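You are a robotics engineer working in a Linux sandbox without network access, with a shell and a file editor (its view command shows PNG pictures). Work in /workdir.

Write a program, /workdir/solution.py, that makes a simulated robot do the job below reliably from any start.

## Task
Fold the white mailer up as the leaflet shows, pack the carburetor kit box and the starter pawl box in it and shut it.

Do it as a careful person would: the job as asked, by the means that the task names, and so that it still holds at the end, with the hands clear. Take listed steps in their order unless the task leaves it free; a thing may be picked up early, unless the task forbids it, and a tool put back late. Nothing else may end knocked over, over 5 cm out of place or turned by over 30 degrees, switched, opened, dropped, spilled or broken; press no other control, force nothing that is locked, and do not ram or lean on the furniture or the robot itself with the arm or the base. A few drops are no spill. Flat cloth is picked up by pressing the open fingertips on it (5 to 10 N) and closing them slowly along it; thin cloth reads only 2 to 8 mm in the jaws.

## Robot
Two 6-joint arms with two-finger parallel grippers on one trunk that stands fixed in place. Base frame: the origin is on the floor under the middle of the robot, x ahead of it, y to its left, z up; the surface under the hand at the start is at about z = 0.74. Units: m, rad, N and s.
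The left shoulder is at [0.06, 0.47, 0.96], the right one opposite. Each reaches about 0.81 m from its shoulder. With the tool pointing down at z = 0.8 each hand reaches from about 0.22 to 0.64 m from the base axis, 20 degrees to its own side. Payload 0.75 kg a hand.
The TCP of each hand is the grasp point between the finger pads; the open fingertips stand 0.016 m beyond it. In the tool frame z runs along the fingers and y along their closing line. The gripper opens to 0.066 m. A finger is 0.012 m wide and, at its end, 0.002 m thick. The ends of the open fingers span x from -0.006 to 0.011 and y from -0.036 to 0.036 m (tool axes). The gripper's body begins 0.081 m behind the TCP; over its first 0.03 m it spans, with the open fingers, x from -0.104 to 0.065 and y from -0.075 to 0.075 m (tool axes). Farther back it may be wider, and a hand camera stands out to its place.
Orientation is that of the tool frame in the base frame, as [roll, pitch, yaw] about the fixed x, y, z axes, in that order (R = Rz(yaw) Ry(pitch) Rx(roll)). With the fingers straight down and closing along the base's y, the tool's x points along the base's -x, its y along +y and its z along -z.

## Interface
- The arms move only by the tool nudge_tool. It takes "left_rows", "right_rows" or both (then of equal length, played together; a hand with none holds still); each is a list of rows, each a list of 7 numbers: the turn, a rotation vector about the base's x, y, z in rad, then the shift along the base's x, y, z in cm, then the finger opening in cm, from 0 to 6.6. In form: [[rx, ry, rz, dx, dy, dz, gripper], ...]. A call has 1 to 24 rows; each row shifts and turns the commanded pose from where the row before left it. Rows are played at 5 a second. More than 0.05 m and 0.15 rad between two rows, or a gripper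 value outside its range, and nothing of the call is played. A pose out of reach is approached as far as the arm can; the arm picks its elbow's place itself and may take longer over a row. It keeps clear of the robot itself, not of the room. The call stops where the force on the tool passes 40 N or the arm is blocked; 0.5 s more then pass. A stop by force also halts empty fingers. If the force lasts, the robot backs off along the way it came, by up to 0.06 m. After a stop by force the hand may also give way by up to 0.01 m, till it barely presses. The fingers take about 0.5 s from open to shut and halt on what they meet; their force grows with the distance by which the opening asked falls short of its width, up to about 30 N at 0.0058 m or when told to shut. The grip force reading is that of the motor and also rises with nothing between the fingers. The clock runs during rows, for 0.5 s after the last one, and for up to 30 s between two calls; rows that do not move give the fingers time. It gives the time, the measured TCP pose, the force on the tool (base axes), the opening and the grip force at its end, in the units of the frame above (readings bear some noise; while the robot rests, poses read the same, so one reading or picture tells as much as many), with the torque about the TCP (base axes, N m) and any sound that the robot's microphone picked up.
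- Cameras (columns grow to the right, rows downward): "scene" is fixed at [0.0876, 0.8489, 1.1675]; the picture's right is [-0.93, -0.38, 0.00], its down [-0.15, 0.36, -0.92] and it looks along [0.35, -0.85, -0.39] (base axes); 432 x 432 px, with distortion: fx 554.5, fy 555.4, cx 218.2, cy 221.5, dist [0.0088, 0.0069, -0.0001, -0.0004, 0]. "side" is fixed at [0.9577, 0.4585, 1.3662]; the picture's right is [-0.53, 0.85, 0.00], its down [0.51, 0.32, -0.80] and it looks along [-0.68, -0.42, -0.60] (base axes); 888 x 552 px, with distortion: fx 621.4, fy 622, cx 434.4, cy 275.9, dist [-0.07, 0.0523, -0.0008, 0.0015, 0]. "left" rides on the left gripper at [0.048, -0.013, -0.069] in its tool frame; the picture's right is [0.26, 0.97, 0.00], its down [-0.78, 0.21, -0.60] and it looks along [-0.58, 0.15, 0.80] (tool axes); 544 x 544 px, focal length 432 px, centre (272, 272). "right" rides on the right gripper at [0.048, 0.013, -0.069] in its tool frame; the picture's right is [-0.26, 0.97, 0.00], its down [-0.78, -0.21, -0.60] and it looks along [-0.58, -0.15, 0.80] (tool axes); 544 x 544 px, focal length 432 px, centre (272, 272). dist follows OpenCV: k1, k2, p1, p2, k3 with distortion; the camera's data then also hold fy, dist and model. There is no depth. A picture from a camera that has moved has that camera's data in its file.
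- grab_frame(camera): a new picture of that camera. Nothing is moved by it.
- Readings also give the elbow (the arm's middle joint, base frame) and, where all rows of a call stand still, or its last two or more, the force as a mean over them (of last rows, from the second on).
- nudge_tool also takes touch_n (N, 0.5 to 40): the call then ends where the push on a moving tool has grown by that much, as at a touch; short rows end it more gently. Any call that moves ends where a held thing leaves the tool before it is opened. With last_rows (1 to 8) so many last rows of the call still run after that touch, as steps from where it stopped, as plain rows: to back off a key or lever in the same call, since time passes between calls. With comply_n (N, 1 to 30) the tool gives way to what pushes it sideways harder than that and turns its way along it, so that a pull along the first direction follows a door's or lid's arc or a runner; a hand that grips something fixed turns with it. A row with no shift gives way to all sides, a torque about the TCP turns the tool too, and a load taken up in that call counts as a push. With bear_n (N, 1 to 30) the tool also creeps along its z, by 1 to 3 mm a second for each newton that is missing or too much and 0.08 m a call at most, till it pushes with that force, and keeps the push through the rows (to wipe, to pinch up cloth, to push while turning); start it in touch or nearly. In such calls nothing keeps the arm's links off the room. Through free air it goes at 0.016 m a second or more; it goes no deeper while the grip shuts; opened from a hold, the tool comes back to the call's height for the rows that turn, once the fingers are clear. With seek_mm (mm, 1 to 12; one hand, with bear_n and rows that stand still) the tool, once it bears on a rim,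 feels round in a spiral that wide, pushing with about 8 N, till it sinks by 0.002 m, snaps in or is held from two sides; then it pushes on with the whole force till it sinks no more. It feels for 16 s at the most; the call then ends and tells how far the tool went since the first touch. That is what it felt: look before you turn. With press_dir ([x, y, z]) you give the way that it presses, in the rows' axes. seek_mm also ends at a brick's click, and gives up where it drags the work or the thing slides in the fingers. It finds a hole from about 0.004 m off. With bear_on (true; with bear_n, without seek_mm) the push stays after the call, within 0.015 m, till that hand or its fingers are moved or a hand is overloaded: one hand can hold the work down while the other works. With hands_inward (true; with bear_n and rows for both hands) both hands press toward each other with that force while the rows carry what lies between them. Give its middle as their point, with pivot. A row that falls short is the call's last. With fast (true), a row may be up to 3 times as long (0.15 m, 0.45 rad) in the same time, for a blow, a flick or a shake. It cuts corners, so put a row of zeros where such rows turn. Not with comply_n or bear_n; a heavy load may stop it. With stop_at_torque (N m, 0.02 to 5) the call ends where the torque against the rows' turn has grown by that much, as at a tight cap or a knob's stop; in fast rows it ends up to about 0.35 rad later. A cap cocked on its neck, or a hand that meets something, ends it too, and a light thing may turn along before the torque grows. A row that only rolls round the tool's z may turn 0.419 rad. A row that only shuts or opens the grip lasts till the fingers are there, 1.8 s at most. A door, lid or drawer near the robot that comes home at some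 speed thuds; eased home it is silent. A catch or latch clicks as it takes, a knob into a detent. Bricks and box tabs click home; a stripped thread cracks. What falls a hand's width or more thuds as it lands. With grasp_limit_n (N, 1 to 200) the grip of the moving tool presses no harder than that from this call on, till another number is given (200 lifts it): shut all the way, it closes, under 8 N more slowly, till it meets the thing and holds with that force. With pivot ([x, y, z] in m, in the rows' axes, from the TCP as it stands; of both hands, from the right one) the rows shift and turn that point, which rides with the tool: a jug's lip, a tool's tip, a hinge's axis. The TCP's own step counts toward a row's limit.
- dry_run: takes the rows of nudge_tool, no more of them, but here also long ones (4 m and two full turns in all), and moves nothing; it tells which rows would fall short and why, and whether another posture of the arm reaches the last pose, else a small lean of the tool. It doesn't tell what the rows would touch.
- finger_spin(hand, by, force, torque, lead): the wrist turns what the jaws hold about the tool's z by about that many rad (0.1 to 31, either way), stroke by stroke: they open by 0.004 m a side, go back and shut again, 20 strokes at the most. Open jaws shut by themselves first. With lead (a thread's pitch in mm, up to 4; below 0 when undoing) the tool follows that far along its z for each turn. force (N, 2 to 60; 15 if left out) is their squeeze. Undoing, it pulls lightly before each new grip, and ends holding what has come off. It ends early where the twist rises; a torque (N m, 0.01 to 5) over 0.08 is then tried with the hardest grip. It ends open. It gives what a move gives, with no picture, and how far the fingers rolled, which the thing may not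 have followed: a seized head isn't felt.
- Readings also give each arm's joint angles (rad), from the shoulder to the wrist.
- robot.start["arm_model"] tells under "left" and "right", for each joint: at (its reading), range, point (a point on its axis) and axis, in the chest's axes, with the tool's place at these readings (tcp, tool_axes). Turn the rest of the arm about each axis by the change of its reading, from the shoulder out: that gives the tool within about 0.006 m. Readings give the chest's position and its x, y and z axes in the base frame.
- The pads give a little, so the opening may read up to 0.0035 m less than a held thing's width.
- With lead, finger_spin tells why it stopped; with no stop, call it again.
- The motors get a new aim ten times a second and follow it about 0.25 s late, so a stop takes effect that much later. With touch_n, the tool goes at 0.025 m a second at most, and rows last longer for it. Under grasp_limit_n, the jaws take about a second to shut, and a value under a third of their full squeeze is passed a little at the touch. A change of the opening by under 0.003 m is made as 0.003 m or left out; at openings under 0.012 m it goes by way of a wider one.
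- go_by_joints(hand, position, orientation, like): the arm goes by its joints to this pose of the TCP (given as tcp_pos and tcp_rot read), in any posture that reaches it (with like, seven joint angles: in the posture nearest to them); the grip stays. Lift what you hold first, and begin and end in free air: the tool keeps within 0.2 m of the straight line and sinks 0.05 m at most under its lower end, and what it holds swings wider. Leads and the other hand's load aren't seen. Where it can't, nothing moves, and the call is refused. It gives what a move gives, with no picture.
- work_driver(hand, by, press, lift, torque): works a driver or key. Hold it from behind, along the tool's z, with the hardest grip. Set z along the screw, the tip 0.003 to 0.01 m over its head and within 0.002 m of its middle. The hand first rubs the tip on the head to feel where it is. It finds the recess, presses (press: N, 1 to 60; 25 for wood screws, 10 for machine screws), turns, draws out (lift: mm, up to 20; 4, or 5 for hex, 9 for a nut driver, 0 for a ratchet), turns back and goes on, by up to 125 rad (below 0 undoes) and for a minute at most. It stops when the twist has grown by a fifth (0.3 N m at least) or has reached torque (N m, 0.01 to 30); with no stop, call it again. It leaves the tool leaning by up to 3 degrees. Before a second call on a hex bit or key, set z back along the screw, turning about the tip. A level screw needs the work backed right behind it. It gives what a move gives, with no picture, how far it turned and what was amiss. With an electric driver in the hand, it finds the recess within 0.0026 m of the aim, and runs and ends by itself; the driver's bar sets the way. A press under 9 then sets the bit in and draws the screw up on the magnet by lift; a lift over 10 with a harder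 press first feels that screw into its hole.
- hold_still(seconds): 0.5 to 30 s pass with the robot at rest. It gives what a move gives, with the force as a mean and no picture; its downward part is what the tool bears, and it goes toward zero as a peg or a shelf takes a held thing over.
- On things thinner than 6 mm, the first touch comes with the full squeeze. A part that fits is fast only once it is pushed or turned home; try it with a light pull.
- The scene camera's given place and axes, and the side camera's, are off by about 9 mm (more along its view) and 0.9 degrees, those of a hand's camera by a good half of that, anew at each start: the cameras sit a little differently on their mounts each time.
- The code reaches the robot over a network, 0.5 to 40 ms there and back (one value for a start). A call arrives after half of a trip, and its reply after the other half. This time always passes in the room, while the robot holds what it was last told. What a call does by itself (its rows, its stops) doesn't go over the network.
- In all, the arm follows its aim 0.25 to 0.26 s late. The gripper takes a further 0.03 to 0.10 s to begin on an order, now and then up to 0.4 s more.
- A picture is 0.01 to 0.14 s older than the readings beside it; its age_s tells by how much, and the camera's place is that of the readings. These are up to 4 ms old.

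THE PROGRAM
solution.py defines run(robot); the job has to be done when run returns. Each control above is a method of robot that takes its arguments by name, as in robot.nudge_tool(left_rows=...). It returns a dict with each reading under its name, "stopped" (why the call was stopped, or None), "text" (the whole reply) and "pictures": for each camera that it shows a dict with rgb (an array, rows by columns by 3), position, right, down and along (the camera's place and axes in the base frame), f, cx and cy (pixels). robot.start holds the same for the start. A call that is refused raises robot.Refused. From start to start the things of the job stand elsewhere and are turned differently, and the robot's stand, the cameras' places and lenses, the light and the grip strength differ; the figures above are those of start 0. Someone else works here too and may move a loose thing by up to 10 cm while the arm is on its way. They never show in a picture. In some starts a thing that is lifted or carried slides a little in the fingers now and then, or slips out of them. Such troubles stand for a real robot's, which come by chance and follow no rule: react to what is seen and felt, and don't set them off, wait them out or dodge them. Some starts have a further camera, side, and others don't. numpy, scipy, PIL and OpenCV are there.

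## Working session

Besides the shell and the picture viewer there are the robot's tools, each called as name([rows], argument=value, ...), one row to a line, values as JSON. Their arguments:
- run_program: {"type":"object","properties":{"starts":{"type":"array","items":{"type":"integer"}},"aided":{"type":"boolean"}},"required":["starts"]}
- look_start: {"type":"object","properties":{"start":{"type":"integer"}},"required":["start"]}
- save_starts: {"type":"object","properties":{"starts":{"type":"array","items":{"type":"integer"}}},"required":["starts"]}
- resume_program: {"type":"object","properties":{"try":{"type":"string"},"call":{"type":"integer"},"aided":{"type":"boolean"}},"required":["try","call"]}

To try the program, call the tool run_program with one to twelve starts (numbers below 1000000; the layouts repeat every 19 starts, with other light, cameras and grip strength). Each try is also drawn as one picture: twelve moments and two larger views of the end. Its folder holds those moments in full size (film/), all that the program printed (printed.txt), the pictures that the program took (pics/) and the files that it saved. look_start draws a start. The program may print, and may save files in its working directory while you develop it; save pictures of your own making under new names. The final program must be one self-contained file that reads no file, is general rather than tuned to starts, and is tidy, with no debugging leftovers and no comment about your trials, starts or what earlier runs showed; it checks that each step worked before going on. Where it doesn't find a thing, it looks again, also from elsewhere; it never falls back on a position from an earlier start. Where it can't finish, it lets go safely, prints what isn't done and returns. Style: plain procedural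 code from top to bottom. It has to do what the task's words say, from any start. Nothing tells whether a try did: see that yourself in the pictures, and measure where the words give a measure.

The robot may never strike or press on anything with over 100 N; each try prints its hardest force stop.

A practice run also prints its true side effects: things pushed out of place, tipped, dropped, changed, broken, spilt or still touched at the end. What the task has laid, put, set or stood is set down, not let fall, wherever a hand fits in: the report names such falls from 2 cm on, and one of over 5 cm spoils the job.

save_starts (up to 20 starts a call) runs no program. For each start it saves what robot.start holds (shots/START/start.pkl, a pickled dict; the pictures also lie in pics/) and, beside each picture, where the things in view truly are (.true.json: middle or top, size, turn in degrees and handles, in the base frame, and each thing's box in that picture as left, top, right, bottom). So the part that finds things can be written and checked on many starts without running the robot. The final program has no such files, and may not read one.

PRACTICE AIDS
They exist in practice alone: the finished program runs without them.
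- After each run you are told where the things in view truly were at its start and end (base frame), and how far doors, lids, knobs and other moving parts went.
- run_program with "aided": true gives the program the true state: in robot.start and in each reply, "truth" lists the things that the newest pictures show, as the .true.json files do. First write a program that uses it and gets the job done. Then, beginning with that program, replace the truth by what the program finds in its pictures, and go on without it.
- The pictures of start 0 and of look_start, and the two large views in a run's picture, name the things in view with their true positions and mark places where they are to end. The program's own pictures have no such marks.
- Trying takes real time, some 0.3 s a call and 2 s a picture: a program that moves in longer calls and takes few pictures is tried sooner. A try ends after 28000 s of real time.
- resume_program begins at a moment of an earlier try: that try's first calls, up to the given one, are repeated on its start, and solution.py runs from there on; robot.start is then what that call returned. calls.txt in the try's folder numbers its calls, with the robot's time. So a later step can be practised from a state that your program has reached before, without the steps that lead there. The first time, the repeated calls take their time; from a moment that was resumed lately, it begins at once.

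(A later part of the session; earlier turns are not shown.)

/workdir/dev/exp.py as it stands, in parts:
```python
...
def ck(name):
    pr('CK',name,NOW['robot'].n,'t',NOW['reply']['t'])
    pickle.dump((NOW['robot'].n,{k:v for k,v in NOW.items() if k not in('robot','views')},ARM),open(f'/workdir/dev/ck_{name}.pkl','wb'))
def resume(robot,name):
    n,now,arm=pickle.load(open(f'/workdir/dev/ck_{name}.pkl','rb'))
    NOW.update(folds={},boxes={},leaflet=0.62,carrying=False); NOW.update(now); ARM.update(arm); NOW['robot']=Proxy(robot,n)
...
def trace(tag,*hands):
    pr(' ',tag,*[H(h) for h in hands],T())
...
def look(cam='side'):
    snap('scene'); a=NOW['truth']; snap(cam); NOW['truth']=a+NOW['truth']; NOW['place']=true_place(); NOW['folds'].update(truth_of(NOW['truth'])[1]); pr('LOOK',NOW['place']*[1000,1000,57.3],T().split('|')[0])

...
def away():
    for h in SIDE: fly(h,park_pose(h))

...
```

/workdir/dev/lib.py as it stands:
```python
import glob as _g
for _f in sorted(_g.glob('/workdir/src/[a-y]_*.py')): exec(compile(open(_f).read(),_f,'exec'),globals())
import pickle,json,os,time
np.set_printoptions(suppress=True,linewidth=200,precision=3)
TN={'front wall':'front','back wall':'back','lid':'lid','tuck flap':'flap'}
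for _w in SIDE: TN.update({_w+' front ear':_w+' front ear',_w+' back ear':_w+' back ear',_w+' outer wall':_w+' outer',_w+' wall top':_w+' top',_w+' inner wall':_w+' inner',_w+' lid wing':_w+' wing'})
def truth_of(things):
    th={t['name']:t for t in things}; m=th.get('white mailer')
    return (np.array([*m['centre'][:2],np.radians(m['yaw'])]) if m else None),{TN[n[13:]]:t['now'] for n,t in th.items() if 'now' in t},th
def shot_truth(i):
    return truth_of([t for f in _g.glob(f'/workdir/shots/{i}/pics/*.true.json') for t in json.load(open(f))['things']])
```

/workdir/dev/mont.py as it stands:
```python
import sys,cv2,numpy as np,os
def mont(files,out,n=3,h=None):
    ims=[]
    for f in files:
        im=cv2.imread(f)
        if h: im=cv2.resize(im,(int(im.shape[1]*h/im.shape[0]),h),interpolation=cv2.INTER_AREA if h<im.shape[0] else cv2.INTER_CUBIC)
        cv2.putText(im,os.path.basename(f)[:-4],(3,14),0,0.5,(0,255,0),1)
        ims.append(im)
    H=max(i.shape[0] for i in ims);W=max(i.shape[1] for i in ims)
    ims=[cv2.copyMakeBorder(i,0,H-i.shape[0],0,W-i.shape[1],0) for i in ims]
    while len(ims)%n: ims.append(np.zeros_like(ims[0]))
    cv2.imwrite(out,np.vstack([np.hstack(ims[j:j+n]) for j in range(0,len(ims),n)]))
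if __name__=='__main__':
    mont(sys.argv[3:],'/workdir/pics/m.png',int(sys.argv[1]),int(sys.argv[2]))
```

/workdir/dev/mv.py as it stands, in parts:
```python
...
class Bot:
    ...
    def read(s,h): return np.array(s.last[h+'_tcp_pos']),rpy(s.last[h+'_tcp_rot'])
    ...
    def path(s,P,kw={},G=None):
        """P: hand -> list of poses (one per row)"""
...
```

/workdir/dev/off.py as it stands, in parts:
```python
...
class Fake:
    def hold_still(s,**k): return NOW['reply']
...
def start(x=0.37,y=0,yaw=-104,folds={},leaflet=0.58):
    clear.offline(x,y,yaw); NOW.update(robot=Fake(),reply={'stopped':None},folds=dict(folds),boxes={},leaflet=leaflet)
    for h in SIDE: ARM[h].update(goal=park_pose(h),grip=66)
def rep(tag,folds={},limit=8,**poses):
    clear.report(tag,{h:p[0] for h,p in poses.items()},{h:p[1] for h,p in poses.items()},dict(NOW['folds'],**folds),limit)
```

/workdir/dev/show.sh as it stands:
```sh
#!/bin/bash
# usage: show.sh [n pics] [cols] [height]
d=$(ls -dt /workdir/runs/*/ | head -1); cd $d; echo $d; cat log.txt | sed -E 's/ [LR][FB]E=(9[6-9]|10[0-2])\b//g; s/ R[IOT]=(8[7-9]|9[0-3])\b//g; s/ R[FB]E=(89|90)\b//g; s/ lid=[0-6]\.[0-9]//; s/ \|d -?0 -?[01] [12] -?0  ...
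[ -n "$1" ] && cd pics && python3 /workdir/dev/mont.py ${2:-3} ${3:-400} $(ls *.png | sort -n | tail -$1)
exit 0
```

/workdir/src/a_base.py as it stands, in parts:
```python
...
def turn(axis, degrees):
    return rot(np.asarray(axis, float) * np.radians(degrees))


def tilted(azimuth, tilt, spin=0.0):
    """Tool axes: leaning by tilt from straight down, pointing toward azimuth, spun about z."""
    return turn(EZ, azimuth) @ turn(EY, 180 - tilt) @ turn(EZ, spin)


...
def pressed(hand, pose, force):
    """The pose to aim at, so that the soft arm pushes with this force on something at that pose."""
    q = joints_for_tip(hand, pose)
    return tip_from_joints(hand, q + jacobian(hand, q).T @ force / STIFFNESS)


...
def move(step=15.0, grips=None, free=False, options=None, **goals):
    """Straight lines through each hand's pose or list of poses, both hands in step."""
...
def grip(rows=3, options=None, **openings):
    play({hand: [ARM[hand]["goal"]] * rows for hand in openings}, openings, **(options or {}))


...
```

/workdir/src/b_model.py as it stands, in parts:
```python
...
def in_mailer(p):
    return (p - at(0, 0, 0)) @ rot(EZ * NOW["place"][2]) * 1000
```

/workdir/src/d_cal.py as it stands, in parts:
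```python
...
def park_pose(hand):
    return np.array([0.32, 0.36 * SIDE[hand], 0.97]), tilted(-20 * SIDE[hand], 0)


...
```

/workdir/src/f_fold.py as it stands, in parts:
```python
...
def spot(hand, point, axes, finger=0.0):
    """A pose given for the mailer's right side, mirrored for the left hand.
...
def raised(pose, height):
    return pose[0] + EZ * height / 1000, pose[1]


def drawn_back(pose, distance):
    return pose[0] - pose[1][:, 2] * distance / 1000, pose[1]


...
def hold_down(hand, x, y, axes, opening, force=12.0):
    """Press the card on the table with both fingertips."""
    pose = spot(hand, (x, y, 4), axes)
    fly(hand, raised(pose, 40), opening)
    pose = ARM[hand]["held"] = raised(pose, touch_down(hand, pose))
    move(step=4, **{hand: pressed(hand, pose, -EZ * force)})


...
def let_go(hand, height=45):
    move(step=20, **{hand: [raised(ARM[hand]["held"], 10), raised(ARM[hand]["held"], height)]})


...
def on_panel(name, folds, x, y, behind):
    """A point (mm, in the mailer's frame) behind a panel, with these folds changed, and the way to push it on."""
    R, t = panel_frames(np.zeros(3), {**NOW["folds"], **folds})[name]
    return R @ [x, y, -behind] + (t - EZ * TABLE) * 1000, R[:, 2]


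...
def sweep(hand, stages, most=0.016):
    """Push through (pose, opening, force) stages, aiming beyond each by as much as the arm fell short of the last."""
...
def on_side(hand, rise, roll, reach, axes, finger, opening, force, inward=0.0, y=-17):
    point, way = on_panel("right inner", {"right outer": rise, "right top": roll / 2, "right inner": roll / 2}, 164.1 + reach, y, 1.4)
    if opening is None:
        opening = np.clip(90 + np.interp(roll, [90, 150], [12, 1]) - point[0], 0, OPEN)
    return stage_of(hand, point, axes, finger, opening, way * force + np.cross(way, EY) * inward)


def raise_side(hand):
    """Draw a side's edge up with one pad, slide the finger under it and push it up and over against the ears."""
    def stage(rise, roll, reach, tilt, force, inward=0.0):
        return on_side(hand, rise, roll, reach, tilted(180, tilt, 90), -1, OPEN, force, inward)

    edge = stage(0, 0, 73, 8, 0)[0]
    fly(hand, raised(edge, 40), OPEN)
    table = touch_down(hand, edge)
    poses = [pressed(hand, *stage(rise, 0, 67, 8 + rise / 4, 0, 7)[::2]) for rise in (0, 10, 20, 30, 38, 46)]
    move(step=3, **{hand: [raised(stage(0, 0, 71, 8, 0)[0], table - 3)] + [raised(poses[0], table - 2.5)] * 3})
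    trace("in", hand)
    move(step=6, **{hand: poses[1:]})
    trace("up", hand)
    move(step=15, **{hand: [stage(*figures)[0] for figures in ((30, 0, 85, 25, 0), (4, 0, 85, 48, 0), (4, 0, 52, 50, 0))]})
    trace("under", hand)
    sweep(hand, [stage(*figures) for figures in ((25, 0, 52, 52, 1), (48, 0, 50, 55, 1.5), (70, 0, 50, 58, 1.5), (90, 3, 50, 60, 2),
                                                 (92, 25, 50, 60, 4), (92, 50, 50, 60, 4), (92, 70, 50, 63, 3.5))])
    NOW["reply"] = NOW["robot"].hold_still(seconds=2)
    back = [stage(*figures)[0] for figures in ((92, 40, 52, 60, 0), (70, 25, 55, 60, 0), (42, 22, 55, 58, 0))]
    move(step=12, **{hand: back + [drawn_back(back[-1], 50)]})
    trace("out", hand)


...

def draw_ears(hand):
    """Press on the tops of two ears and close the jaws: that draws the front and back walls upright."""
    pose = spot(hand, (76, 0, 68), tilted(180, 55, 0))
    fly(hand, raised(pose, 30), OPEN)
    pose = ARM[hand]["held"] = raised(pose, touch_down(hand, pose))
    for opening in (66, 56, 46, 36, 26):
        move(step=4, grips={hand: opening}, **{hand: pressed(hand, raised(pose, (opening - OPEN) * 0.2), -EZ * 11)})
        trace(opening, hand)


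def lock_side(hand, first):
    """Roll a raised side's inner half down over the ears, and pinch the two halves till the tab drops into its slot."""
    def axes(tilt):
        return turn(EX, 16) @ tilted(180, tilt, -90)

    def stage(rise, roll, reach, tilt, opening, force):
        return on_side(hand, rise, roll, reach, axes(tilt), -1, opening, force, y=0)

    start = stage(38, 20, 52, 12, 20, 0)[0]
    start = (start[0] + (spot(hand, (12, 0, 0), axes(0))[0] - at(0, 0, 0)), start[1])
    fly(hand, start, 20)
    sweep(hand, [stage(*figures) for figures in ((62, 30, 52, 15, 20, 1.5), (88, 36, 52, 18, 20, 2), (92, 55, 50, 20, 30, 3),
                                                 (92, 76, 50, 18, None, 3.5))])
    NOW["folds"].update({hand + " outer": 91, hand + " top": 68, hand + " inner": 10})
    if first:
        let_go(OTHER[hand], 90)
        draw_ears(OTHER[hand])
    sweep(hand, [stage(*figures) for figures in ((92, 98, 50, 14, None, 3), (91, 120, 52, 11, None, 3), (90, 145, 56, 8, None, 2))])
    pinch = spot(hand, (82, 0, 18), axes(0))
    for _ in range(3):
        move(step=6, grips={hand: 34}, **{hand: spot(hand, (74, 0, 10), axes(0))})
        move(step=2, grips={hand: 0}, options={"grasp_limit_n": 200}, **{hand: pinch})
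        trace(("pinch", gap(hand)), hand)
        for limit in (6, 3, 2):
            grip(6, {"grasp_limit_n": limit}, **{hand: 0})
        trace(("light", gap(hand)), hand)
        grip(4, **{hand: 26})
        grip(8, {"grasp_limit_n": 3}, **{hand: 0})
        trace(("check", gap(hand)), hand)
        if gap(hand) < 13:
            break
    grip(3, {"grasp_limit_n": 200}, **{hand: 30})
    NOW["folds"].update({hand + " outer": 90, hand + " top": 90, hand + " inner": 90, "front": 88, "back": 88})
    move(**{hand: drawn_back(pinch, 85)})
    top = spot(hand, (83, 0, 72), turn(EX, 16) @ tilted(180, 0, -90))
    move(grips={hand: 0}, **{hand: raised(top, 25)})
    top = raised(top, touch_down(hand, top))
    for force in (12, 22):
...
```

```bash
cd /workdir; mkdir -p bak; cp -r src bak/src_044; python3 - <<'E'
import re
s=open('src/f_fold.py').read()
a=s.index('def raise_side'); b=s.index('def draw_ears')
s=s[:a]+'''def front_grip(hand, x=30, tilt=36):
    return spot(hand, on_panel("front", {}, x, -101, 0)[0], turn(EX, 90 - NOW["folds"]["front"]) @ tilted(180, tilt, 0))


def take_front(hand):
    """Pinch the raised front wall."""
    pose = front_grip(hand)
    fly(hand, raised(pose, 40), 40)
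    move(free=True, step=10, **{hand: pose})
    grip(options={"grasp_limit_n": 200}, **{hand: 0})
    trace(gap(hand), hand)
    ARM[hand]["held"] = pose


def leave_front(hand):
    move(**{hand: ARM[hand]["held"]})
    grip(**{hand: 30})
    move(**{hand: raised(ARM[hand]["held"], 45)})


def raise_side(hand):
    """Tip the mailer up by its front wall, put a finger under a side, and push that up and over against the ears."""
    def stage(rise, roll, reach, tilt, force):
        return on_side(hand, rise, roll, reach, tilted(180, tilt, 90), -1, OPEN, force)

    def tipped(degrees):
        R, hinge = turn(at(1000, 0, 0) - at(0, 0, 0), -degrees), at(0, 51.5, 0)
        return hinge + R @ (held[0] - hinge), R @ held[1]

    holder = OTHER[hand]
    held = ARM[holder]["held"]
    fly(hand, raised(stage(2, 0, 88, 50, 0)[0], 30), OPEN)
    move(free=True, step=10, **{hand: stage(2, 0, 88, 50, 0)[0]})
    move(step=8, **{holder: [tipped(9), tipped(18)]})
    trace("tipped", holder, hand)
    move(step=8, **{hand: stage(2, 0, 52, 50, 0)[0]})
    trace("under", hand)
    move(step=6, **{holder: [tipped(9), held, pressed(holder, held, -EZ * 9)], hand: [stage(rise, 0, 52, 51, 0)[0] for rise in (5, 8, 10)]})
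    trace("down", holder, hand)
    sweep(hand, [stage(*figures) for figures in ((28, 0, 52, 52, 1), (48, 0, 50, 55, 1.5), (70, 0, 50, 58, 1.5), (90, 3, 50, 60, 2),
                                                 (92, 25, 50, 60, 4), (92, 50, 50, 60, 4), (92, 70, 50, 63, 3.5))])
    NOW["reply"] = NOW["robot"].hold_still(seconds=2)
    back = [stage(*figures)[0] for figures in ((92, 40, 52, 60, 0), (70, 25, 55, 60, 0), (42, 22, 55, 58, 0))]
    move(step=12, **{hand: back + [drawn_back(back[-1], 50)]})
    trace("out", hand)


'''+s[b:]
s=s.replace("        let_go(OTHER[hand], 90)\n        draw_ears","        leave_front(OTHER[hand])\n        draw_ears")
s=s.replace("if gap(hand) < 13:","if 7 < gap(hand) < 13:")
open('src/f_fold.py','w').write(s)
E
cat > dev/d2.py <<'E'
from off import *
start(0.36,0,-90,{'back':80,'front':77,'lid':5,**{f'{h} {w} ear':99 for h in SIDE for w in('front','back')}})
lib.take_front('left'); hp=ARM['left']['goal']
def sw(hand,stages):
    for p,o,f in stages: print(np.round(in_mailer(p[0])),end=' '); rep('%.0f'%o,{},12,left=(ARM['left']['goal'],3),right=(p,o))
lib.sweep=sw
lib.raise_side('right'); lib.lock_side('right',False)
E
python3 dev/d2.py
```

```text
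   JOINTS left ['take_front:220'] [2.0, 0.0, 0.2, -1.5] [2.0, 0.9, 1.2, -0.0]
   JOINTS left ['take_front:221'] [2.0, 1.0, 0.2, -2.1] [2.0, 1.5, 0.2, -1.6]
   JOINTS left ['grip:231'] [2.0, 1.5, 0.2, -2.1] [2.0, 1.5, 0.2, -2.1]
[181. -17.  86.] 66 lq[2.0 1.5 0.2 -2.1] rq[2.3 1.5 0.8 -0.9] l.f+/front=0 l.f-/front=0 l.f+/left front ear=10 l.f-/left front ear=11
[155. -17. 121.] 66 lq[2.0 1.5 0.2 -2.1] rq[2.2 1.5 0.8 -0.8] l.f+/front=0 l.f-/front=0 l.f+/left front ear=10 l.f-/left front ear=11
[115. -17. 147.] 66 lq[2.0 1.5 0.2 -2.1] rq[2.2 1.6 0.8 -0.7] l.f+/front=0 l.f-/front=0 l.f+/left front ear=10 l.f-/left front ear=11
[ 70. -17. 156.] 66 lq[2.0 1.5 0.2 -2.1] rq[2.1 1.6 0.8 -0.7] l.f+/front=0 l.f-/front=0 l.f+/left front ear=10 l.f-/left front ear=11
[ 46. -17. 151.] 66 lq[2.0 1.5 0.2 -2.1] rq[2.0 1.7 0.7 -0.7] l.f+/front=0 l.f-/front=0 l.f+/left front ear=10 l.f-/left front ear=11
[ 28. -17. 137.] 66 lq[2.0 1.5 0.2 -2.1] rq[2.0 1.7 0.7 -0.7] l.f+/front=0 l.f-/front=0 l.f+/left front ear=10 l.f-/left front ear=11
[ 20. -17. 122.] 66 lq[2.0 1.5 0.2 -2.1] rq[2.0 1.8 0.8 -0.8] r.block/right wing=-1 l.f+/front=0 l.f-/front=0 l.f+/left front ear=10 l.f-/left front ear=11
[131.   1. 119.] 20 lq[2.0 1.5 0.2 -2.1] rq[2.0 -0.1 0.6 -2.3] l.f+/front=0 l.f-/front=0 l.f+/left front ear=10 l.f-/left front ear=11
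[ 70.   1. 118.] 20 lq[2.0 1.5 0.2 -2.1] rq[1.8 -0.1 0.6 -2.2] l.f+/front=0 l.f-/front=0 l.f+/left front ear=10 l.f-/left front ear=11
[ 55.   1. 100.] 30 lq[2.0 1.5 0.2 -2.1] rq[1.8 -0.0 0.5 -2.2] l.f+/front=0 l.f-/front=0 l.f+/left front ear=10 l.f-/left front ear=11
[64.  3. 78.] 66 lq[2.0 1.5 0.2 -2.1] rq[1.8 -0.1 0.5 -2.2] l.f+/front=0 l.f-/front=0 l.f+/left front ear=10 l.f-/left front ear=11
[63.  2. 60.] 66 lq[2.0 1.5 0.2 -2.1] rq[1.8 -0.2 0.5 -2.1] r.f-/right inner=-4 l.f+/front=0 l.f-/front=0 r.f+/right outer=5 l.f+/left front ear=10 l.f-/left front ear=11 r.f+/right top=12
[66.  2. 43.] 61 lq[2.0 1.5 0.2 -2.1] rq[1.7 -0.2 0.5 -2.0] r.f-/right inner=-8 l.f+/front=0 l.f-/front=0 r.f+/right outer=5 l.f+/left front ear=10 l.f-/left front ear=11
[70.  1. 25.] 43 lq[2.0 1.5 0.2 -2.1] rq[1.7 -0.3 0.6 -1.9] r.f-/right inner=-12 l.f+/front=0 l.f-/front=0 r.f+/right outer=2 r.f+/right back ear=10 l.f+/left front ear=10 l.f-/left front ear=11
   TIGHT right ['lock_side:303'] 7
```

```bash
cd /workdir; cat > dev/d2.py <<'E'
from off import *
for x,tilt,spin in ((30,15,0),(30,8,180),(36,0,180),(25,20,180)):
  print('=====',x,tilt,spin)
  start(0.36,0,-90,{'back':80,'front':77,'lid':5,**{f'{h} {w} ear':99 for h in SIDE for w in('front','back')}})
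  lib.front_grip=lambda hand:lib.spot(hand, on_panel("front", {}, x, -101, 0)[0], turn(EX, 90 - NOW["folds"]["front"]) @ tilted(180, tilt, spin))
  lib.take_front('left'); hp=ARM['left']['goal']
  import io,contextlib
  def sw(hand,stages):
    for p,o,f in stages:
        b=io.StringIO()
        with contextlib.redirect_stdout(b): rep('%.0f'%o,{},14,left=(ARM['left']['goal'],3),right=(p,o))
        t=b.getvalue().split(); k=[w for w in t if '=' in w and 'front' not in w and w.startswith('l.')]
        if k: print(np.round(in_mailer(p[0])),k)
    print(b.getvalue()[:70])
  lib.sweep=sw
  lib.raise_side('right'); lib.lock_side('right',False)
E
python3 dev/d2.py
```

```text
===== 30 15 0
66 lq[1.7 -0.2 0.5 -0.4] rq[2.0 1.8 0.8 -0.8] r.block/right wing=-1 l.
[ 70.   1. 118.] ['l.block/r.f-=10', 'l.block/r.rail=11']
[ 55.   1. 100.] ['l.block/r.block=7', 'l.block/r.rail=7', 'l.block/r.f-=9', 'l.block/r.motor=10']
[64.  3. 78.] ['l.block/r.rail=4', 'l.block/r.motor=10', 'l.block/r.block=12', 'l.block/r.f-=12']
66 lq[1.7 -0.2 0.5 -0.4] rq[1.8 -0.1 0.5 -2.2] l.f+/front=0 l.f-/front
[63.  2. 60.] ['l.block/r.rail=0', 'l.block/r.motor=7', 'l.block/r.block=8']
[66.  2. 43.] ['l.block/r.motor=5', 'l.block/r.block=7']
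[70.  1. 25.] ['l.block/r.motor=4']
43 lq[1.7 -0.2 0.5 -0.4] rq[1.7 -0.3 0.6 -1.9] r.f-/right inner=-12 l.
   TIGHT right ['lock_side:290'] -17
   TIGHT right ['lock_side:291'] -14
   TIGHT right ['grip:231'] -9
   TIGHT right ['grip:231'] -9
   TIGHT right ['grip:231'] -9
   TIGHT right ['grip:231'] -9
   TIGHT right ['grip:231'] -9
   TIGHT right ['lock_side:290'] -17
   TIGHT right ['lock_side:291'] -14
   TIGHT right ['grip:231'] -9
   TIGHT right ['grip:231'] -9
   TIGHT right ['grip:231'] -9
   TIGHT right ['grip:231'] -9
   TIGHT right ['grip:231'] -9
   TIGHT right ['lock_side:290'] -17
   TIGHT right ['lock_side:291'] -14
   TIGHT right ['grip:231'] -9
   TIGHT right ['grip:231'] -9
   TIGHT right ['grip:231'] -9
   TIGHT right ['grip:231'] -9
   TIGHT right ['grip:231'] -9
   TIGHT right ['grip:231'] -9
   TIGHT right ['lock_side:303'] -9
   TIGHT right ['lock_side:305'] -2
   TIGHT right ['_td:19'] -8
   TIGHT right ['lock_side:308'] -8
   TIGHT right ['lock_side:308'] -8
   TIGHT right ['lock_side:310'] -2
===== 30 8 180
66 lq[1.7 -0.2 0.7 2.8] rq[2.0 1.8 0.8 -0.8] r.block/right wing=-1 l.f
[64.  3. 78.] ['l.cam/r.f-=11']
66 lq[1.7 -0.2 0.7 2.8] rq[1.8 -0.1 0.5 -2.2] l.f-/front=0 l.f+/front=
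[63.  2. 60.] ['l.cam/r.rail=10', 'l.cam/r.f-=10']
[66.  2. 43.] ['l.cam/r.rail=5', 'l.cam/r.f-=14']
[70.  1. 25.] ['l.cam/r.rail=6']
43 lq[1.7 -0.2 0.7 2.8] rq[1.7 -0.3 0.6 -1.9] r.f-/right inner=-12 l.f
   TIGHT right ['lock_side:303'] -4
===== 36 0 180
[ 20. -17. 122.] ['l.rail/r.f+=12']
66 lq[1.6 -0.3 0.9 2.9] rq[2.0 1.8 0.8 -0.8] r.block/right wing=-1 l.f
[64.  3. 78.] ['l.cam/r.f-=11']
66 lq[1.6 -0.3 0.9 2.9] rq[1.8 -0.1 0.5 -2.2] l.f-/front=0 l.f+/front=
[63.  2. 60.] ['l.cam/r.f-=9', 'l.cam/r.rail=10']
[66.  2. 43.] ['l.cam/r.rail=5', 'l.cam/r.f-=8']
[70.  1. 25.] ['l.cam/r.rail=1']
43 lq[1.6 -0.3 0.9 2.9] rq[1.7 -0.3 0.6 -1.9] r.f-/right inner=-12 l.f
   TIGHT right ['lock_side:290'] 6
   TIGHT right ['lock_side:303'] -3
===== 25 20 180
66 lq[1.8 -0.1 0.4 2.7] rq[2.0 1.8 0.8 -0.8] r.block/right wing=-1 l.f
66 lq[1.8 -0.1 0.4 2.7] rq[1.8 -0.1 0.5 -2.2] l.f-/front=0 l.f+/front=
[63.  2. 60.] ['l.cam/r.rail=10']
[66.  2. 43.] ['l.cam/r.rail=6']
43 lq[1.8 -0.1 0.4 2.7] rq[1.7 -0.3 0.6 -1.9] r.f-/right inner=-12 l.f
   TIGHT right ['lock_side:303'] 1
```

```bash
cd /workdir; python3 - <<'E'
s=open('src/f_fold.py').read()
s=s.replace("def front_grip(hand, x=30, tilt=36):","def front_grip(hand, x=34, tilt=15):")
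s=s.replace("    holder = OTHER[hand]\n    held =","    holder = OTHER[hand]\n    take_front(holder)\n    held =")
s=s.replace("""[drawn_back(back[-1], 50)]})
    trace("out", hand)
""","""[drawn_back(back[-1], 50)]})
    leave_front(holder)
    trace("out", hand)


def hold_astride(hand):
    hold_down(hand, 82, 3, turn(EX, 16) @ tilted(180, -3, -90), OPEN, 24)
""")
s=s.replace("        leave_front(OTHER[hand])\n        draw_ears","        let_go(OTHER[hand], 90)\n        draw_ears")
open('src/f_fold.py','w').write(s)
E
cat > solution.py <<'E'
import sys
sys.path.insert(0,'/workdir/dev')
from exp import *
def run(robot):
    resume(robot,'lright')
    fly('left',park_pose('left'))
    raise_side('left'); look(); ck('rleft'); hold_astride('right'); lock_side('left',False); let_go('right',90); away(); look(); ck('s8')
E
```

```text
(no output)
```

resume_program(try="043_start15", call=290, aided=true)

```text
start 15: the program ran to its end; ended at 663 s after 73 calls; force stops 4, the hardest at 40 N; side effects: parts mailer left inner is still touched; picture: runs/045_start15/film.png
truly, at the start (base frame, m): white mailer middle [0.347, -0.027, 0.741], turned -86.0 degrees; carburetor kit box middle [0.329, 0.338, 0.749], turned 42.0 degrees; white mailer inside top [0.351, -0.026, 0.743], turned -86.0 degrees; starter pawl box middle [0.292, -0.367, 0.75], turned -39.0 degrees; white mailer right wall top middle [0.358, -0.187, 0.741], turned to -0.0 degrees (shut 90.0, open 0.0); white mailer right outer wall middle [0.356, -0.149, 0.741], turned to -0.0 degrees (shut 90.0, open 0.0); white mailer right inner wall middle [0.361, -0.224, 0.741], turned to -0.0 degrees (shut 90.0, open 0.0); white mailer right back ear middle [0.439, -0.128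, 0.741], turned to 0.0 degrees (shut 90.0, open 0.0); white mailer right front ear middle [0.27, -0.14, 0.741], turned to -0.0 degrees (shut 90.0, open 0.0); white mailer right lid wing middle [0.523, -0.117, 0.741], turned to 0.0 degrees (shut 90.0, open 0.0); white mailer left wall top middle [0.335, 0.134, 0.741], turned to -0.0 degrees (shut 90.0, open 0.0); white mailer left inner wall middle [0.333, 0.171, 0.741], turned to -0.0 degrees (shut 90.0, open 0.0); white mailer left outer wall middle [0.338, 0.096, 0.741], turned to -0.0 degrees (shut 90.0, open 0.0); white mailer back wall middle [0.433, -0.02, 0.741], turned to -0.0 degrees (shut 90.0, open 0.0); white mailer left front ear middle [0.255, 0.075, 0.741], turned to -0.0 degrees (shut 90.0, open 0.0); white mailer front wall middle [0.261, -0.033, 0.741], turned to 0.0 degrees (shut 90.0, open 0.0)
truly, at the end (base frame, m): white mailer middle [0.364, 0.406, 0.787], turned 54.0 degrees; carburetor kit box middle [0.329, 0.338, 0.749], turned 42.0 degrees; white mailer inside top [0.36, 0.408, 0.787], turned 54.0 degrees; starter pawl box middle [0.292, -0.367, 0.75], turned -39.0 degrees; white mailer left inner wall middle [0.309, 0.357, 0.96], turned to -66.6 degrees (shut 90.0, open 0.0); white mailer left wall top middle [0.315, 0.354, 0.925], turned to 79.8 degrees (shut 90.0, open 0.0); white mailer left outer wall middle [0.324, 0.358, 0.892], turned to 17.2 degrees (shut 90.0, open 0.0); white mailer left front ear middle [0.369, 0.386, 0.878], turned to 98.4 degrees (shut 90.0, open 0.0); white mailer left back ear middle [0.314, 0.404, 0.868], turned to 91.9 degrees (shut 90.0, open 0.0); white mailer left lid wing middle [0.304, 0.472, 0.924], turned to 0.1 degrees (shut 90.0, open 0.0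); white mailer front wall middle [0.418, 0.417, 0.816], turned to 88.6 degrees (shut 90.0, open 0.0); white mailer back wall middle [0.322, 0.451, 0.795], turned to 89.2 degrees (shut 90.0, open 0.0); white mailer lid middle [0.339, 0.52, 0.841], turned to 4.6 degrees (shut 90.0, open 0.0); white mailer tuck flap middle [0.357, 0.584, 0.885], turned to -0.0 degrees (shut 90.0, open 0.0); white mailer right inner wall middle [0.397, 0.472, 0.739], turned to 87.8 degrees (shut 90.0, open 0.0); white mailer right front ear middle [0.426, 0.463, 0.741], turned to 90.0 degrees (shut 90.0, open 0.0)
truly, parts that move: white mailer right wall top turns from 90 (shut) to 0 (open) degrees: -0 at the start, -0 to 92.8 on the way, 91.6 at the end; white mailer right outer wall turns from 90 (shut) to 0 (open) degrees: -0 at the start, -0 to 90.3 on the way, 89.6 at the end; white mailer right inner wall turns from 90 (shut) to 0 (open) degrees: -0 at the start, -0 to 87.8 on the way, 87.8 at the end; white mailer right back ear turns from 90 (shut) to 0 (open) degrees: 0 at the start, 0 to 90.4 on the way, 90 at the end; white mailer right front ear turns from 90 (shut) to 0 (open) degrees: -0 at the start, -0 to 90.4 on the way, 90 at the end; white mailer right lid wing turns from 90 (shut) to 0 (open) degrees: 0 at the start, 0 to 1.2 on the way, 1.1 at the end; white mailer left wall top turns from 90 (shut) to 0 (open) degrees: -0 at the start, -0 to 168.9 on the way, 79.8 at the end; white mailer left inner wall turns from 90 (shut) to 0 (open) degrees: -0 at the start, -132.9 to 13.6 on the way, -66.6 at the end
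```

```bash
cd /workdir; dev/show.sh 4 2 450
```

```text
/workdir/runs/045_start15/
  2.2 r:(34,-50,50.2) e(-0,1,-1) F[-3,3,0] front=91 back=88 LFE=95 LBE=92
  tipped r:(33,-28,79.6) e(-1,2,-0) F[6,-5,0] l:(-230,-16,32.4) e(1,1,1) F[0,-4,3] front=90 back=89 LFE=95 |d -0 5 18 0 t18
  under l:(-194,-18,29.9) e(0,-1,0) F[-2,-4,3] front=90 back=89 LFE=95 |d -0 5 18 -1 t18
  down r:(34,-51,49.9) e(-8,4,11) F[-4,4,13] l:(-194,-21,47.0) e(-1,-4,-1) F[1,1,-7] front=90 LT=3.9 LO=8 back=89 LFE=95
  66 l:(-181,-17,86.2) e(-0,-0,-1) F[0,2,-5] front=90 LI=7 LT=8 LO=21 back=89
  66 l:(-154,-17,121.9) e(-1,1,-1) F[-2,0,-4] front=90 LI=7 LT=8 back=89 LO=42
  66 l:(-114,-18,148.5) e(-1,1,1) F[-1,1,-5] front=90 LI=7 LT=8 back=89 LFE=95
   TIGHT left ['sweep:171'] 2
  66 l:(-70,-18,154.2) e(-2,1,-1) F[-4,-4,1] front=90 LI=6 LT=7 back=89
   TIGHT left ['sweep:171'] -1
  66 l:(-46,-19,150.1) e(-4,3,0) F[-6,-4,3] front=90 LI=13 LT=15 back=89
   TIGHT left ['sweep:171'] -4
  66 l:(-31,-14,136.8) e(-6,6,3) F[-5,-3,4] front=90 LI=14 LT=36 back=89
   TIGHT left ['sweep:171'] -9
  66 l:(-21,-13,121.3) e(-4,8,4) F[-4,0,4] front=90 LI=13 LT=58 LFE=95
   TIGHT left ['raise_side:257'] -4
  out l:(-196,-18,155.7) e(-2,-1,-1) F[2,6,-4] front=90 LT=30 back=89 |d -1 -1 1 0 t0
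LOOK [365.8, -2.2, -95.2] front=90 LT=30 back=89 
CK rleft 313 t 562.6
  20 l:(-129,-1,117.8) e(-1,-0,-2) F[-5,-4,0] LT=32 front=90 back=89 LO=62 LFE=95 |d -1 -0 1 0 t0
  20 l:(-71,-2,115.7) e(-2,-1,-2) F[-6,-5,1] LT=36 front=90 LO=88 LFE=95 |d -1 -0 1 0 t0
  30 l:(-54,0,98.7) e(-0,0,-0) F[-5,-5,3] LI=7 LT=52 LO=90 LFE=95 LBE=92 |d -1 -0 1 0 t0
  66 l:(-60,2,86.5) e(7,0,12) F[0,-4,15] LT=54 LO=84 LFE=95 LBE=92 |d -1 -0 1 0 t0
  66 l:(-50,2,83.5) e(17,2,29) F[-9,-12,27] LI=-13 LT=68 LO=90 LFE=95 LBE=95 |d -1 -0 1 0 t0
STOPPED stopped in row 6 (left hand): the force on the tool passed its limit at 40 N (the readings are from 
  61 l:(-54,13,83.7) e(0,0,0) F[-3,-2,4] STOP stopped in row 6 (left hand): the force on the tool passed i LI=-19 LT=64 LO=90 LBE=95 LFE=95 |d -1 -0 1 0 t0
STOPPED stopped in row 13 (left hand): the force on the tool passed its limit at 40 N (the readings are from
  43 l:(-48,13,81.8) e(0,0,0) F[1,-1,4] STOP stopped in row 13 (left hand): the force on the tool passed  LI=-32 LT=64 LO=85 front=90 |d 19 -0 1 -1 t0
   TIGHT left ['lock_side:296'] -6
STOPPED stopped in row 13 (left hand): the force on the tool passed its limit at 40 N (the readings are from
   TIGHT left ['lock_side:297'] -1
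  ('pinch', 2.4) l:(-68,24,70.6) e(14,24,53) F[-6,-2,33] LT=8 LI=-10 LO=84 front=90 |d 25 5 2 -2 t0
   TIGHT left ['grip:231'] 5
   TIGHT left ['grip:231'] 5
   TIGHT left ['grip:231'] 5
  ('light', 3.8) l:(-70,25,70.0) e(12,25,52) F[-3,0,34] LT=15 LI=-17 LO=82 front=90 |d 25 5 1 -3 t0
   TIGHT left ['grip:231'] 5
STOPPED stopped in row 1 (left hand): the force on the tool passed its limit at 40 N (the readings are from 
  ('check', 3.8) l:(-79,27,64.6) e(12,1,13) F[2,2,-1] LT=21 LI=-13 LO=74 front=90 |d 26 8 2 -2 t0
   TIGHT left ['lock_side:296'] -2
   TIGHT left ['lock_side:297'] 1
  ('pinch', 8.6) l:(-64,16,55.4) e(18,16,37) F[7,6,6] LT=124 LI=-133 LO=86 LBE=89 front=90 |d 24 7 2 1 t0
   TIGHT left ['grip:231'] 6
   TIGHT left ['grip:231'] 6
   TIGHT left ['grip:231'] 6
  ('light', 9.2) l:(-66,14,55.7) e(16,14,38) F[1,3,9] LT=112 LI=-124 LO=86 LBE=89 front=90 |d 22 9 2 3 t0
   TIGHT left ['grip:231'] 6
   TIGHT left ['grip:231'] 6
  ('check', 7.3) l:(-66,13,56.7) e(16,13,39) F[1,3,12] LT=104 LI=-113 LO=84 LBE=89 front=90 |d 24 7 2 2 t0
   TIGHT left ['grip:231'] 5
  12 l:(-106,7,44.4) e(-15,14,6) F[-6,0,18] LI=-69 LT=169 front=89 LBE=92 back=89 |d 35 22 2 0 t0
  22 l:(-106,6,44.1) e(-8,20,18) F[-4,4,24] LI=-68 LT=169 front=89 LBE=92 back=89 |d 35 22 2 0 t0
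  out l:(-88,7,100.4) e(-5,7,-3) F[-2,0,0] LI=-74 LT=114 front=89 back=89 LO=52 |d 34 21 1 0 t0
LOOK [355.8, 407.8, 53.8] LI=-67 LT=80 LO=17 LBE=92 front=89 back=89 
CK s8 363 t 663.1
```

```bash
cd /workdir/runs/045_start15; ls film pics; sed -n '20,36p' calls.txt | cut -c1-200
```

```text
film:
00_516s.png
01_544s.png
02_544s.png
03_563s.png
04_594s.png
05_594s.png
06_626s.png
07_626s.png
08_661s.png
09_663s.png
10_663s.png
11_663s.png

pics:
348_side.json
348_side.png
371_scene.json
371_scene.png
372_side.json
372_side.png
424_scene.json
424_scene.png
425_side.json
425_side.png
20 35.3 s nudge_tool
21 37.9 s nudge_tool
22 39.4 s nudge_tool
23 42.7 s nudge_tool
24 46.9 s nudge_tool
25 50.4 s hold_still
26 55.0 s nudge_tool
27 56.9 s nudge_tool
28 56.9 s grab_frame
29 62.4 s nudge_tool
30 65.7 s nudge_tool
31 67.0 s nudge_tool
32 68.0 s nudge_tool
33 68.9 s nudge_tool
34 70.0 s nudge_tool
35 70.8 s nudge_tool
36 72.1 s nudge_tool
```

View /workdir/runs/045_start15/film.png

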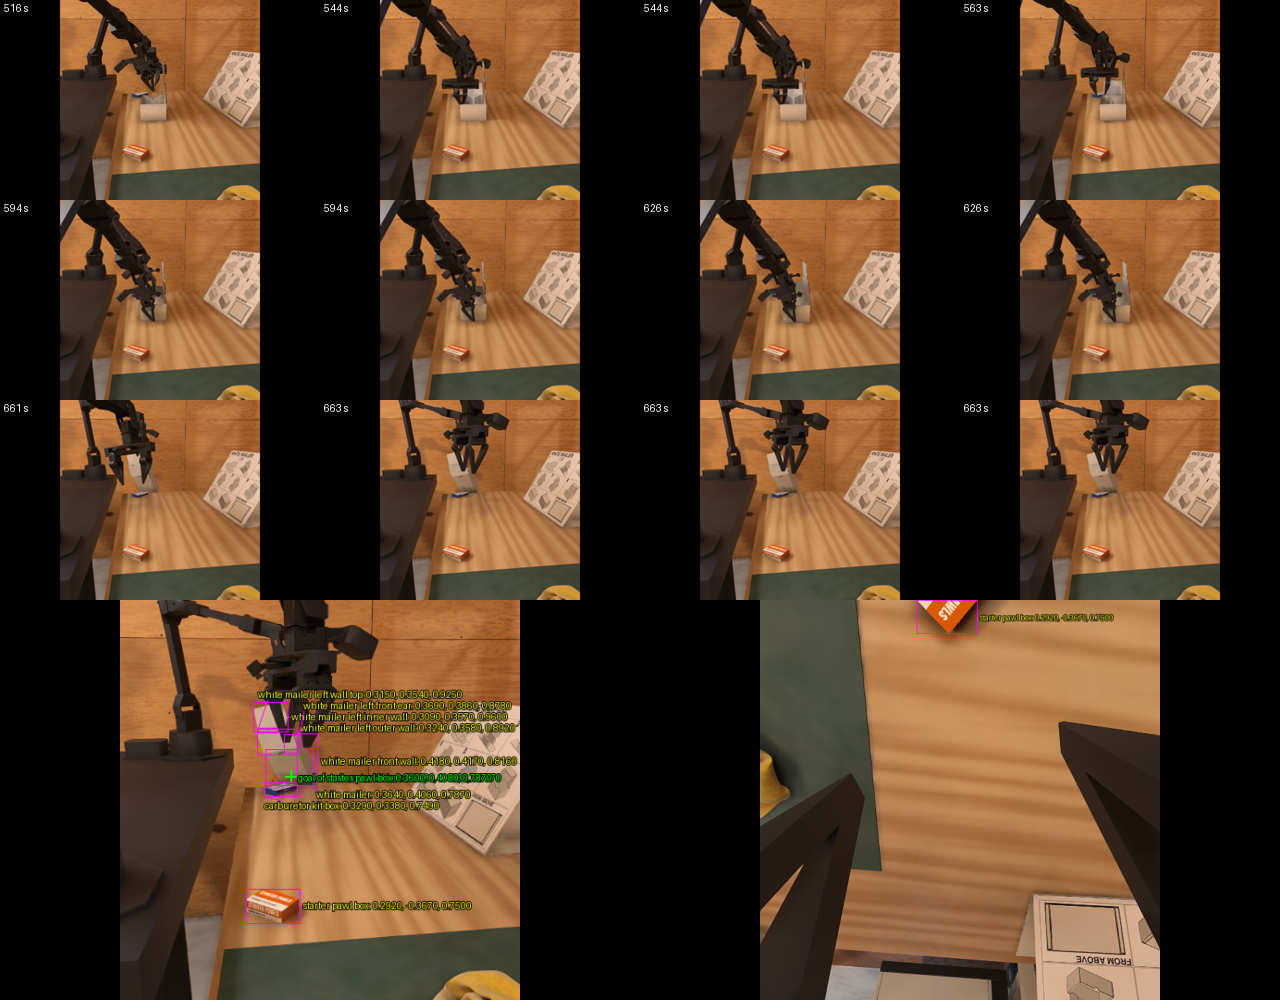

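```bash
cd /workdir; python3 - <<'E'
s=open('src/f_fold.py').read()
s=s.replace("def front_grip(hand, x=34, tilt=15):","def front_grip(hand, x=45, tilt=22):")
s=s.replace("""    start = stage(38, 20, 52, 12, 20, 0)[0]""","""    start = stage(38, 20, 52, 12, OPEN, 0)[0]""")
s=s.replace("""    fly(hand, start, 20)
    sweep(hand, [stage(*figures) for figures in ((62, 30, 52, 15, 20, 1.5), (88, 36, 52, 18, 20, 2), (92, 55, 50, 20, 30, 3),
                                                 (92, 76, 50, 18, None, 3.5))])""","""    fly(hand, start, OPEN)
    sweep(hand, [stage(*figures) for figures in ((62, 30, 52, 15, OPEN, 1.5), (88, 36, 52, 18, OPEN, 2), (92, 55, 48, 18, OPEN, 3),
                                                 (92, 76, 45, 16, OPEN, 3.5))])""")
s=s.replace("((92, 98, 50, 14, None, 3), (91, 120","((92, 98, 48, 14, None, 3), (91, 120")
open('src/f_fold.py','w').write(s)
E
```

```text
(no output)
```

resume_program(try="043_start15", call=290, aided=true)

```text
start 15: the program ran to its end; ended at 655 s after 70 calls; force stops 0; side effects: none; picture: runs/046_start15/film.png
truly, at the start (base frame, m): white mailer middle [0.347, -0.027, 0.741], turned -86.0 degrees; carburetor kit box middle [0.329, 0.338, 0.749], turned 42.0 degrees; white mailer inside top [0.351, -0.026, 0.743], turned -86.0 degrees; starter pawl box middle [0.292, -0.367, 0.75], turned -39.0 degrees; white mailer right wall top middle [0.358, -0.187, 0.741], turned to -0.0 degrees (shut 90.0, open 0.0); white mailer right outer wall middle [0.356, -0.149, 0.741], turned to -0.0 degrees (shut 90.0, open 0.0); white mailer right inner wall middle [0.361, -0.224, 0.741], turned to -0.0 degrees (shut 90.0, open 0.0); white mailer right back ear middle [0.439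, -0.128, 0.741], turned to 0.0 degrees (shut 90.0, open 0.0); white mailer right front ear middle [0.27, -0.14, 0.741], turned to -0.0 degrees (shut 90.0, open 0.0); white mailer right lid wing middle [0.523, -0.117, 0.741], turned to 0.0 degrees (shut 90.0, open 0.0); white mailer left wall top middle [0.335, 0.134, 0.741], turned to -0.0 degrees (shut 90.0, open 0.0); white mailer left inner wall middle [0.333, 0.171, 0.741], turned to -0.0 degrees (shut 90.0, open 0.0); white mailer left outer wall middle [0.338, 0.096, 0.741], turned to -0.0 degrees (shut 90.0, open 0.0); white mailer back wall middle [0.433, -0.02, 0.741], turned to -0.0 degrees (shut 90.0, open 0.0); white mailer left front ear middle [0.255, 0.075, 0.741], turned to -0.0 degrees (shut 90.0, open 0.0); white mailer front wall middle [0.261, -0.033, 0.741], turned to 0.0 degrees (shut 90.0, open 0.0)
truly, at the end (base frame, m): white mailer middle [0.372, -0.007, 0.741], turned -93.0 degrees; carburetor kit box middle [0.329, 0.338, 0.749], turned 42.0 degrees; starter pawl box middle [0.292, -0.367, 0.75], turned -39.0 degrees; white mailer right lid wing middle [0.416, -0.112, 0.86], turned to 1.2 degrees (shut 90.0, open 0.0); white mailer left lid wing middle [0.429, 0.092, 0.86], turned to 0.1 degrees (shut 90.0, open 0.0); white mailer right wall top middle [0.367, -0.092, 0.81], turned to 92.8 degrees (shut 90.0, open 0.0); white mailer left wall top middle [0.377, 0.078, 0.812], turned to 69.4 degrees (shut 90.0, open 0.0); white mailer right outer wall middle [0.367, -0.095, 0.776], turned to 89.6 degrees (shut 90.0, open 0.0); white mailer right front ear middle [0.339, -0.09, 0.774], turned to 89.5 degrees (shut 90.0, open 0.0); white mailer right inner wall middle [0.367, -0.088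, 0.777], turned to 86.6 degrees (shut 90.0, open 0.0); white mailer right back ear middle [0.397, -0.094, 0.775], turned to 89.4 degrees (shut 90.0, open 0.0); white mailer left outer wall middle [0.378, 0.081, 0.776], turned to 89.9 degrees (shut 90.0, open 0.0); white mailer left inner wall middle [0.377, 0.074, 0.779], turned to 109.1 degrees (shut 90.0, open 0.0); white mailer left back ear middle [0.407, 0.076, 0.775], turned to 89.5 degrees (shut 90.0, open 0.0); white mailer tuck flap middle [0.418, -0.01, 0.941], turned to 0.0 degrees (shut 90.0, open 0.0); white mailer lid middle [0.423, -0.01, 0.86], turned to 4.5 degrees (shut 90.0, open 0.0)
truly, parts that move: white mailer right wall top turns from 90 (shut) to 0 (open) degrees: -0 at the start, -0 to 92.8 on the way, 92.8 at the end; white mailer right outer wall turns from 90 (shut) to 0 (open) degrees: -0 at the start, -0 to 89.6 on the way, 89.6 at the end; white mailer right inner wall turns from 90 (shut) to 0 (open) degrees: -0 at the start, -0 to 86.6 on the way, 86.6 at the end; white mailer right back ear turns from 90 (shut) to 0 (open) degrees: 0 at the start, 0 to 89.5 on the way, 89.4 at the end; white mailer right front ear turns from 90 (shut) to 0 (open) degrees: -0 at the start, -0 to 89.5 on the way, 89.5 at the end; white mailer right lid wing turns from 90 (shut) to 0 (open) degrees: 0 at the start, 0 to 1.2 on the way, 1.2 at the end; white mailer left wall top turns from 90 (shut) to 0 (open) degrees: -0 at the start, -0 to 98.4 on the way, 69.4 at the end; white mailer left inner wall turns from 90 (shut) to 0 (open) degrees: -0 at the start, -0 to 111.6 on the way, 109.1 at the end
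```

```bash
cd /workdir; dev/show.sh 2 2 450
```

```text
/workdir/runs/046_start15/
  2.4 r:(45,-51,50.1) e(0,-0,-1) F[-2,2,0] front=91 back=89 LFE=95 LBE=92 |d 1 -1 2 0 t0
  tipped r:(45,-29,80.0) e(0,1,-0) F[5,-5,0] l:(-231,-15,32.8) e(0,2,2) F[-1,-3,2] front=90 back=89 |d 1 4 18 0 t18
  under l:(-194,-18,29.7) e(1,-1,-0) F[-2,-4,3] front=90 back=89 LFE=95 |d -0 4 18 0 t18
  down r:(45,-51,49.8) e(-8,4,11) F[-1,3,14] l:(-193,-19,48.2) e(1,-2,0) F[1,3,-6] LI=3.7 front=91 LT=4.2 LO=9 back=89 |d 1 0 2 -1 t0
  66 l:(-180,-18,85.7) e(0,-1,-2) F[-1,0,-6] LI=7 front=91 LT=8 LO=21 back=89 |d 1 0 2 -1 t0
  66 l:(-154,-16,121.6) e(-0,1,-1) F[-1,-1,-5] LI=7 front=90 LT=8 back=89 LO=41 |d 1 0 2 -1 t0
  66 l:(-114,-18,148.5) e(-1,1,0) F[-1,1,-5] front=90 LI=7 LT=8 back=89 |d 1 0 2 -1 t0
  66 l:(-69,-20,154.9) e(-1,-1,-1) F[-5,-4,1] front=90 LI=7 LT=7 back=89 |d 1 0 2 -1 t0
  66 l:(-44,-19,148.9) e(-2,2,-1) F[-6,-5,2] LI=13 front=90 LT=16 back=89 |d 1 0 2 -1 t0
   TIGHT left ['sweep:171'] 6
  66 l:(-27,-20,135.7) e(-0,-0,1) F[-5,-4,3] LI=14 front=90 LT=39 LFE=95 |d 1 0 2 -1 t0
   TIGHT left ['sweep:171'] 5
  66 l:(-20,-18,120.8) e(0,-1,2) F[-3,-6,4] LI=13 front=90 LT=59 LFE=95 |d 1 0 1 -1 t0
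  out l:(-195,-18,155.8) e(-1,-1,-1) F[2,5,-3] front=90 LT=30 back=89
LOOK [366.8, -3.2, -95.2] front=90 LT=30 back=89 
CK rleft 313 t 562.0
  66 l:(-152,-0,110.9) e(-2,-1,-3) F[-5,-5,1] LT=31 front=90 back=89 LO=62 |d -1 1 1 0 t0
  66 l:(-94,1,109.7) e(-4,-1,-2) F[-5,-4,0] LT=36 LO=87 LFE=95 front=90 LBE=92 |d -1 1 1 0 t0
  66 l:(-74,1,92.1) e(-2,0,-1) F[-5,-4,2] LI=7 LT=52 LO=90 LFE=95 LBE=92 front=90 |d -1 1 1 0 t0
  66 l:(-70,1,76.0) e(1,-0,1) F[-4,-3,3] LT=68 LI=10 LO=90 LFE=95 LBE=92 front=90 |d -1 1 1 0 t0
  66 l:(-69,0,55.7) e(-0,-0,0) F[-4,-5,4] LT=91 LI=10 LO=90 LFE=95 LBE=92 front=90 |d -1 1 1 0 t0
  61 l:(-68,3,42.2) e(1,-0,1) F[-5,-5,3] LT=98 LI=21 LO=90 LFE=95 LBE=92 front=90 |d -1 1 1 0 t0
   TIGHT left ['sweep:171'] 8
  43 l:(-71,1,24.3) e(2,-1,1) F[-4,-4,2] LI=46 LO=90 LFE=94 LT=98 LBE=92 front=90 back=89 |d -1 1 1 0 t0
   TIGHT left ['lock_side:296'] -6
   TIGHT left ['lock_side:297'] -3
  ('pinch', 8.1) l:(-83,-1,11.9) e(-1,-1,-6) F[12,9,-12] LO=90 LI=111 LFE=90 LBE=90 LT=69 front=90 back=89 |d 1 0 2 0 t0
   TIGHT left ['grip:231'] 3
   TIGHT left ['grip:231'] 3
   TIGHT left ['grip:231'] 3
  ('light', 9.2) l:(-83,-2,14.7) e(-1,-2,-3) F[8,6,-8] LO=90 LI=111 LFE=90 LBE=90 LT=69 front=90 back=89 |d 1 0 1 0 t0
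   TIGHT left ['grip:231'] 3
   TIGHT left ['grip:231'] 3
  ('check', 13.5) l:(-81,-2,19.0) e(1,-2,1) F[6,3,0] LO=90 LI=106 LFE=90 LBE=90 LT=70 front=90 back=89 |d 1 0 1 0 t0
   TIGHT left ['lock_side:296'] -5
   TIGHT left ['lock_side:297'] -2
  ('pinch', 8.1) l:(-82,-2,10.1) e(-0,-2,-8) F[13,9,-13] LO=90 LI=112 LFE=90 LBE=90 LT=68 front=90 back=89 |d 2 -2 2 1 t0
   TIGHT left ['grip:231'] 3
   TIGHT left ['grip:231'] 3
   TIGHT left ['grip:231'] 3
  ('light', 9.2) l:(-83,-3,13.8) e(-1,-3,-4) F[7,3,-8] LO=90 LI=112 LFE=90 LBE=90 LT=68 front=90 back=89 |d 1 -2 1 2 t0
   TIGHT left ['grip:231'] 3
   TIGHT left ['grip:231'] 3
  ('check', 9.2) l:(-83,-2,17.6) e(-1,-2,-0) F[6,4,1] LO=90 LI=110 LFE=90 LBE=90 LT=70 front=90 back=89 |d 1 -2 1 2 t0
   TIGHT left ['grip:231'] 3
  12 l:(-83,-0,74.0) e(7,7,16) F[2,0,14] LT=70 LI=109 LO=90 LFE=90 LBE=90 front=90 |d 1 -2 1 2 t0
  22 l:(-84,-0,73.5) e(14,13,28) F[3,2,22] LT=70 LI=109 LO=90 LFE=90 LBE=90 front=90 |d 1 -2 1 2 t0
  out l:(-84,2,126.7) e(-1,2,2) F[1,0,-4] LT=69 front=90 back=89 LI=109 LO=90 |d 1 -2 1 2 t0
LOOK [363.8, -5.2, -93.2] LT=69 LFE=90 LO=90 LI=109 LBE=90 
CK s8 360 t 655.0
```

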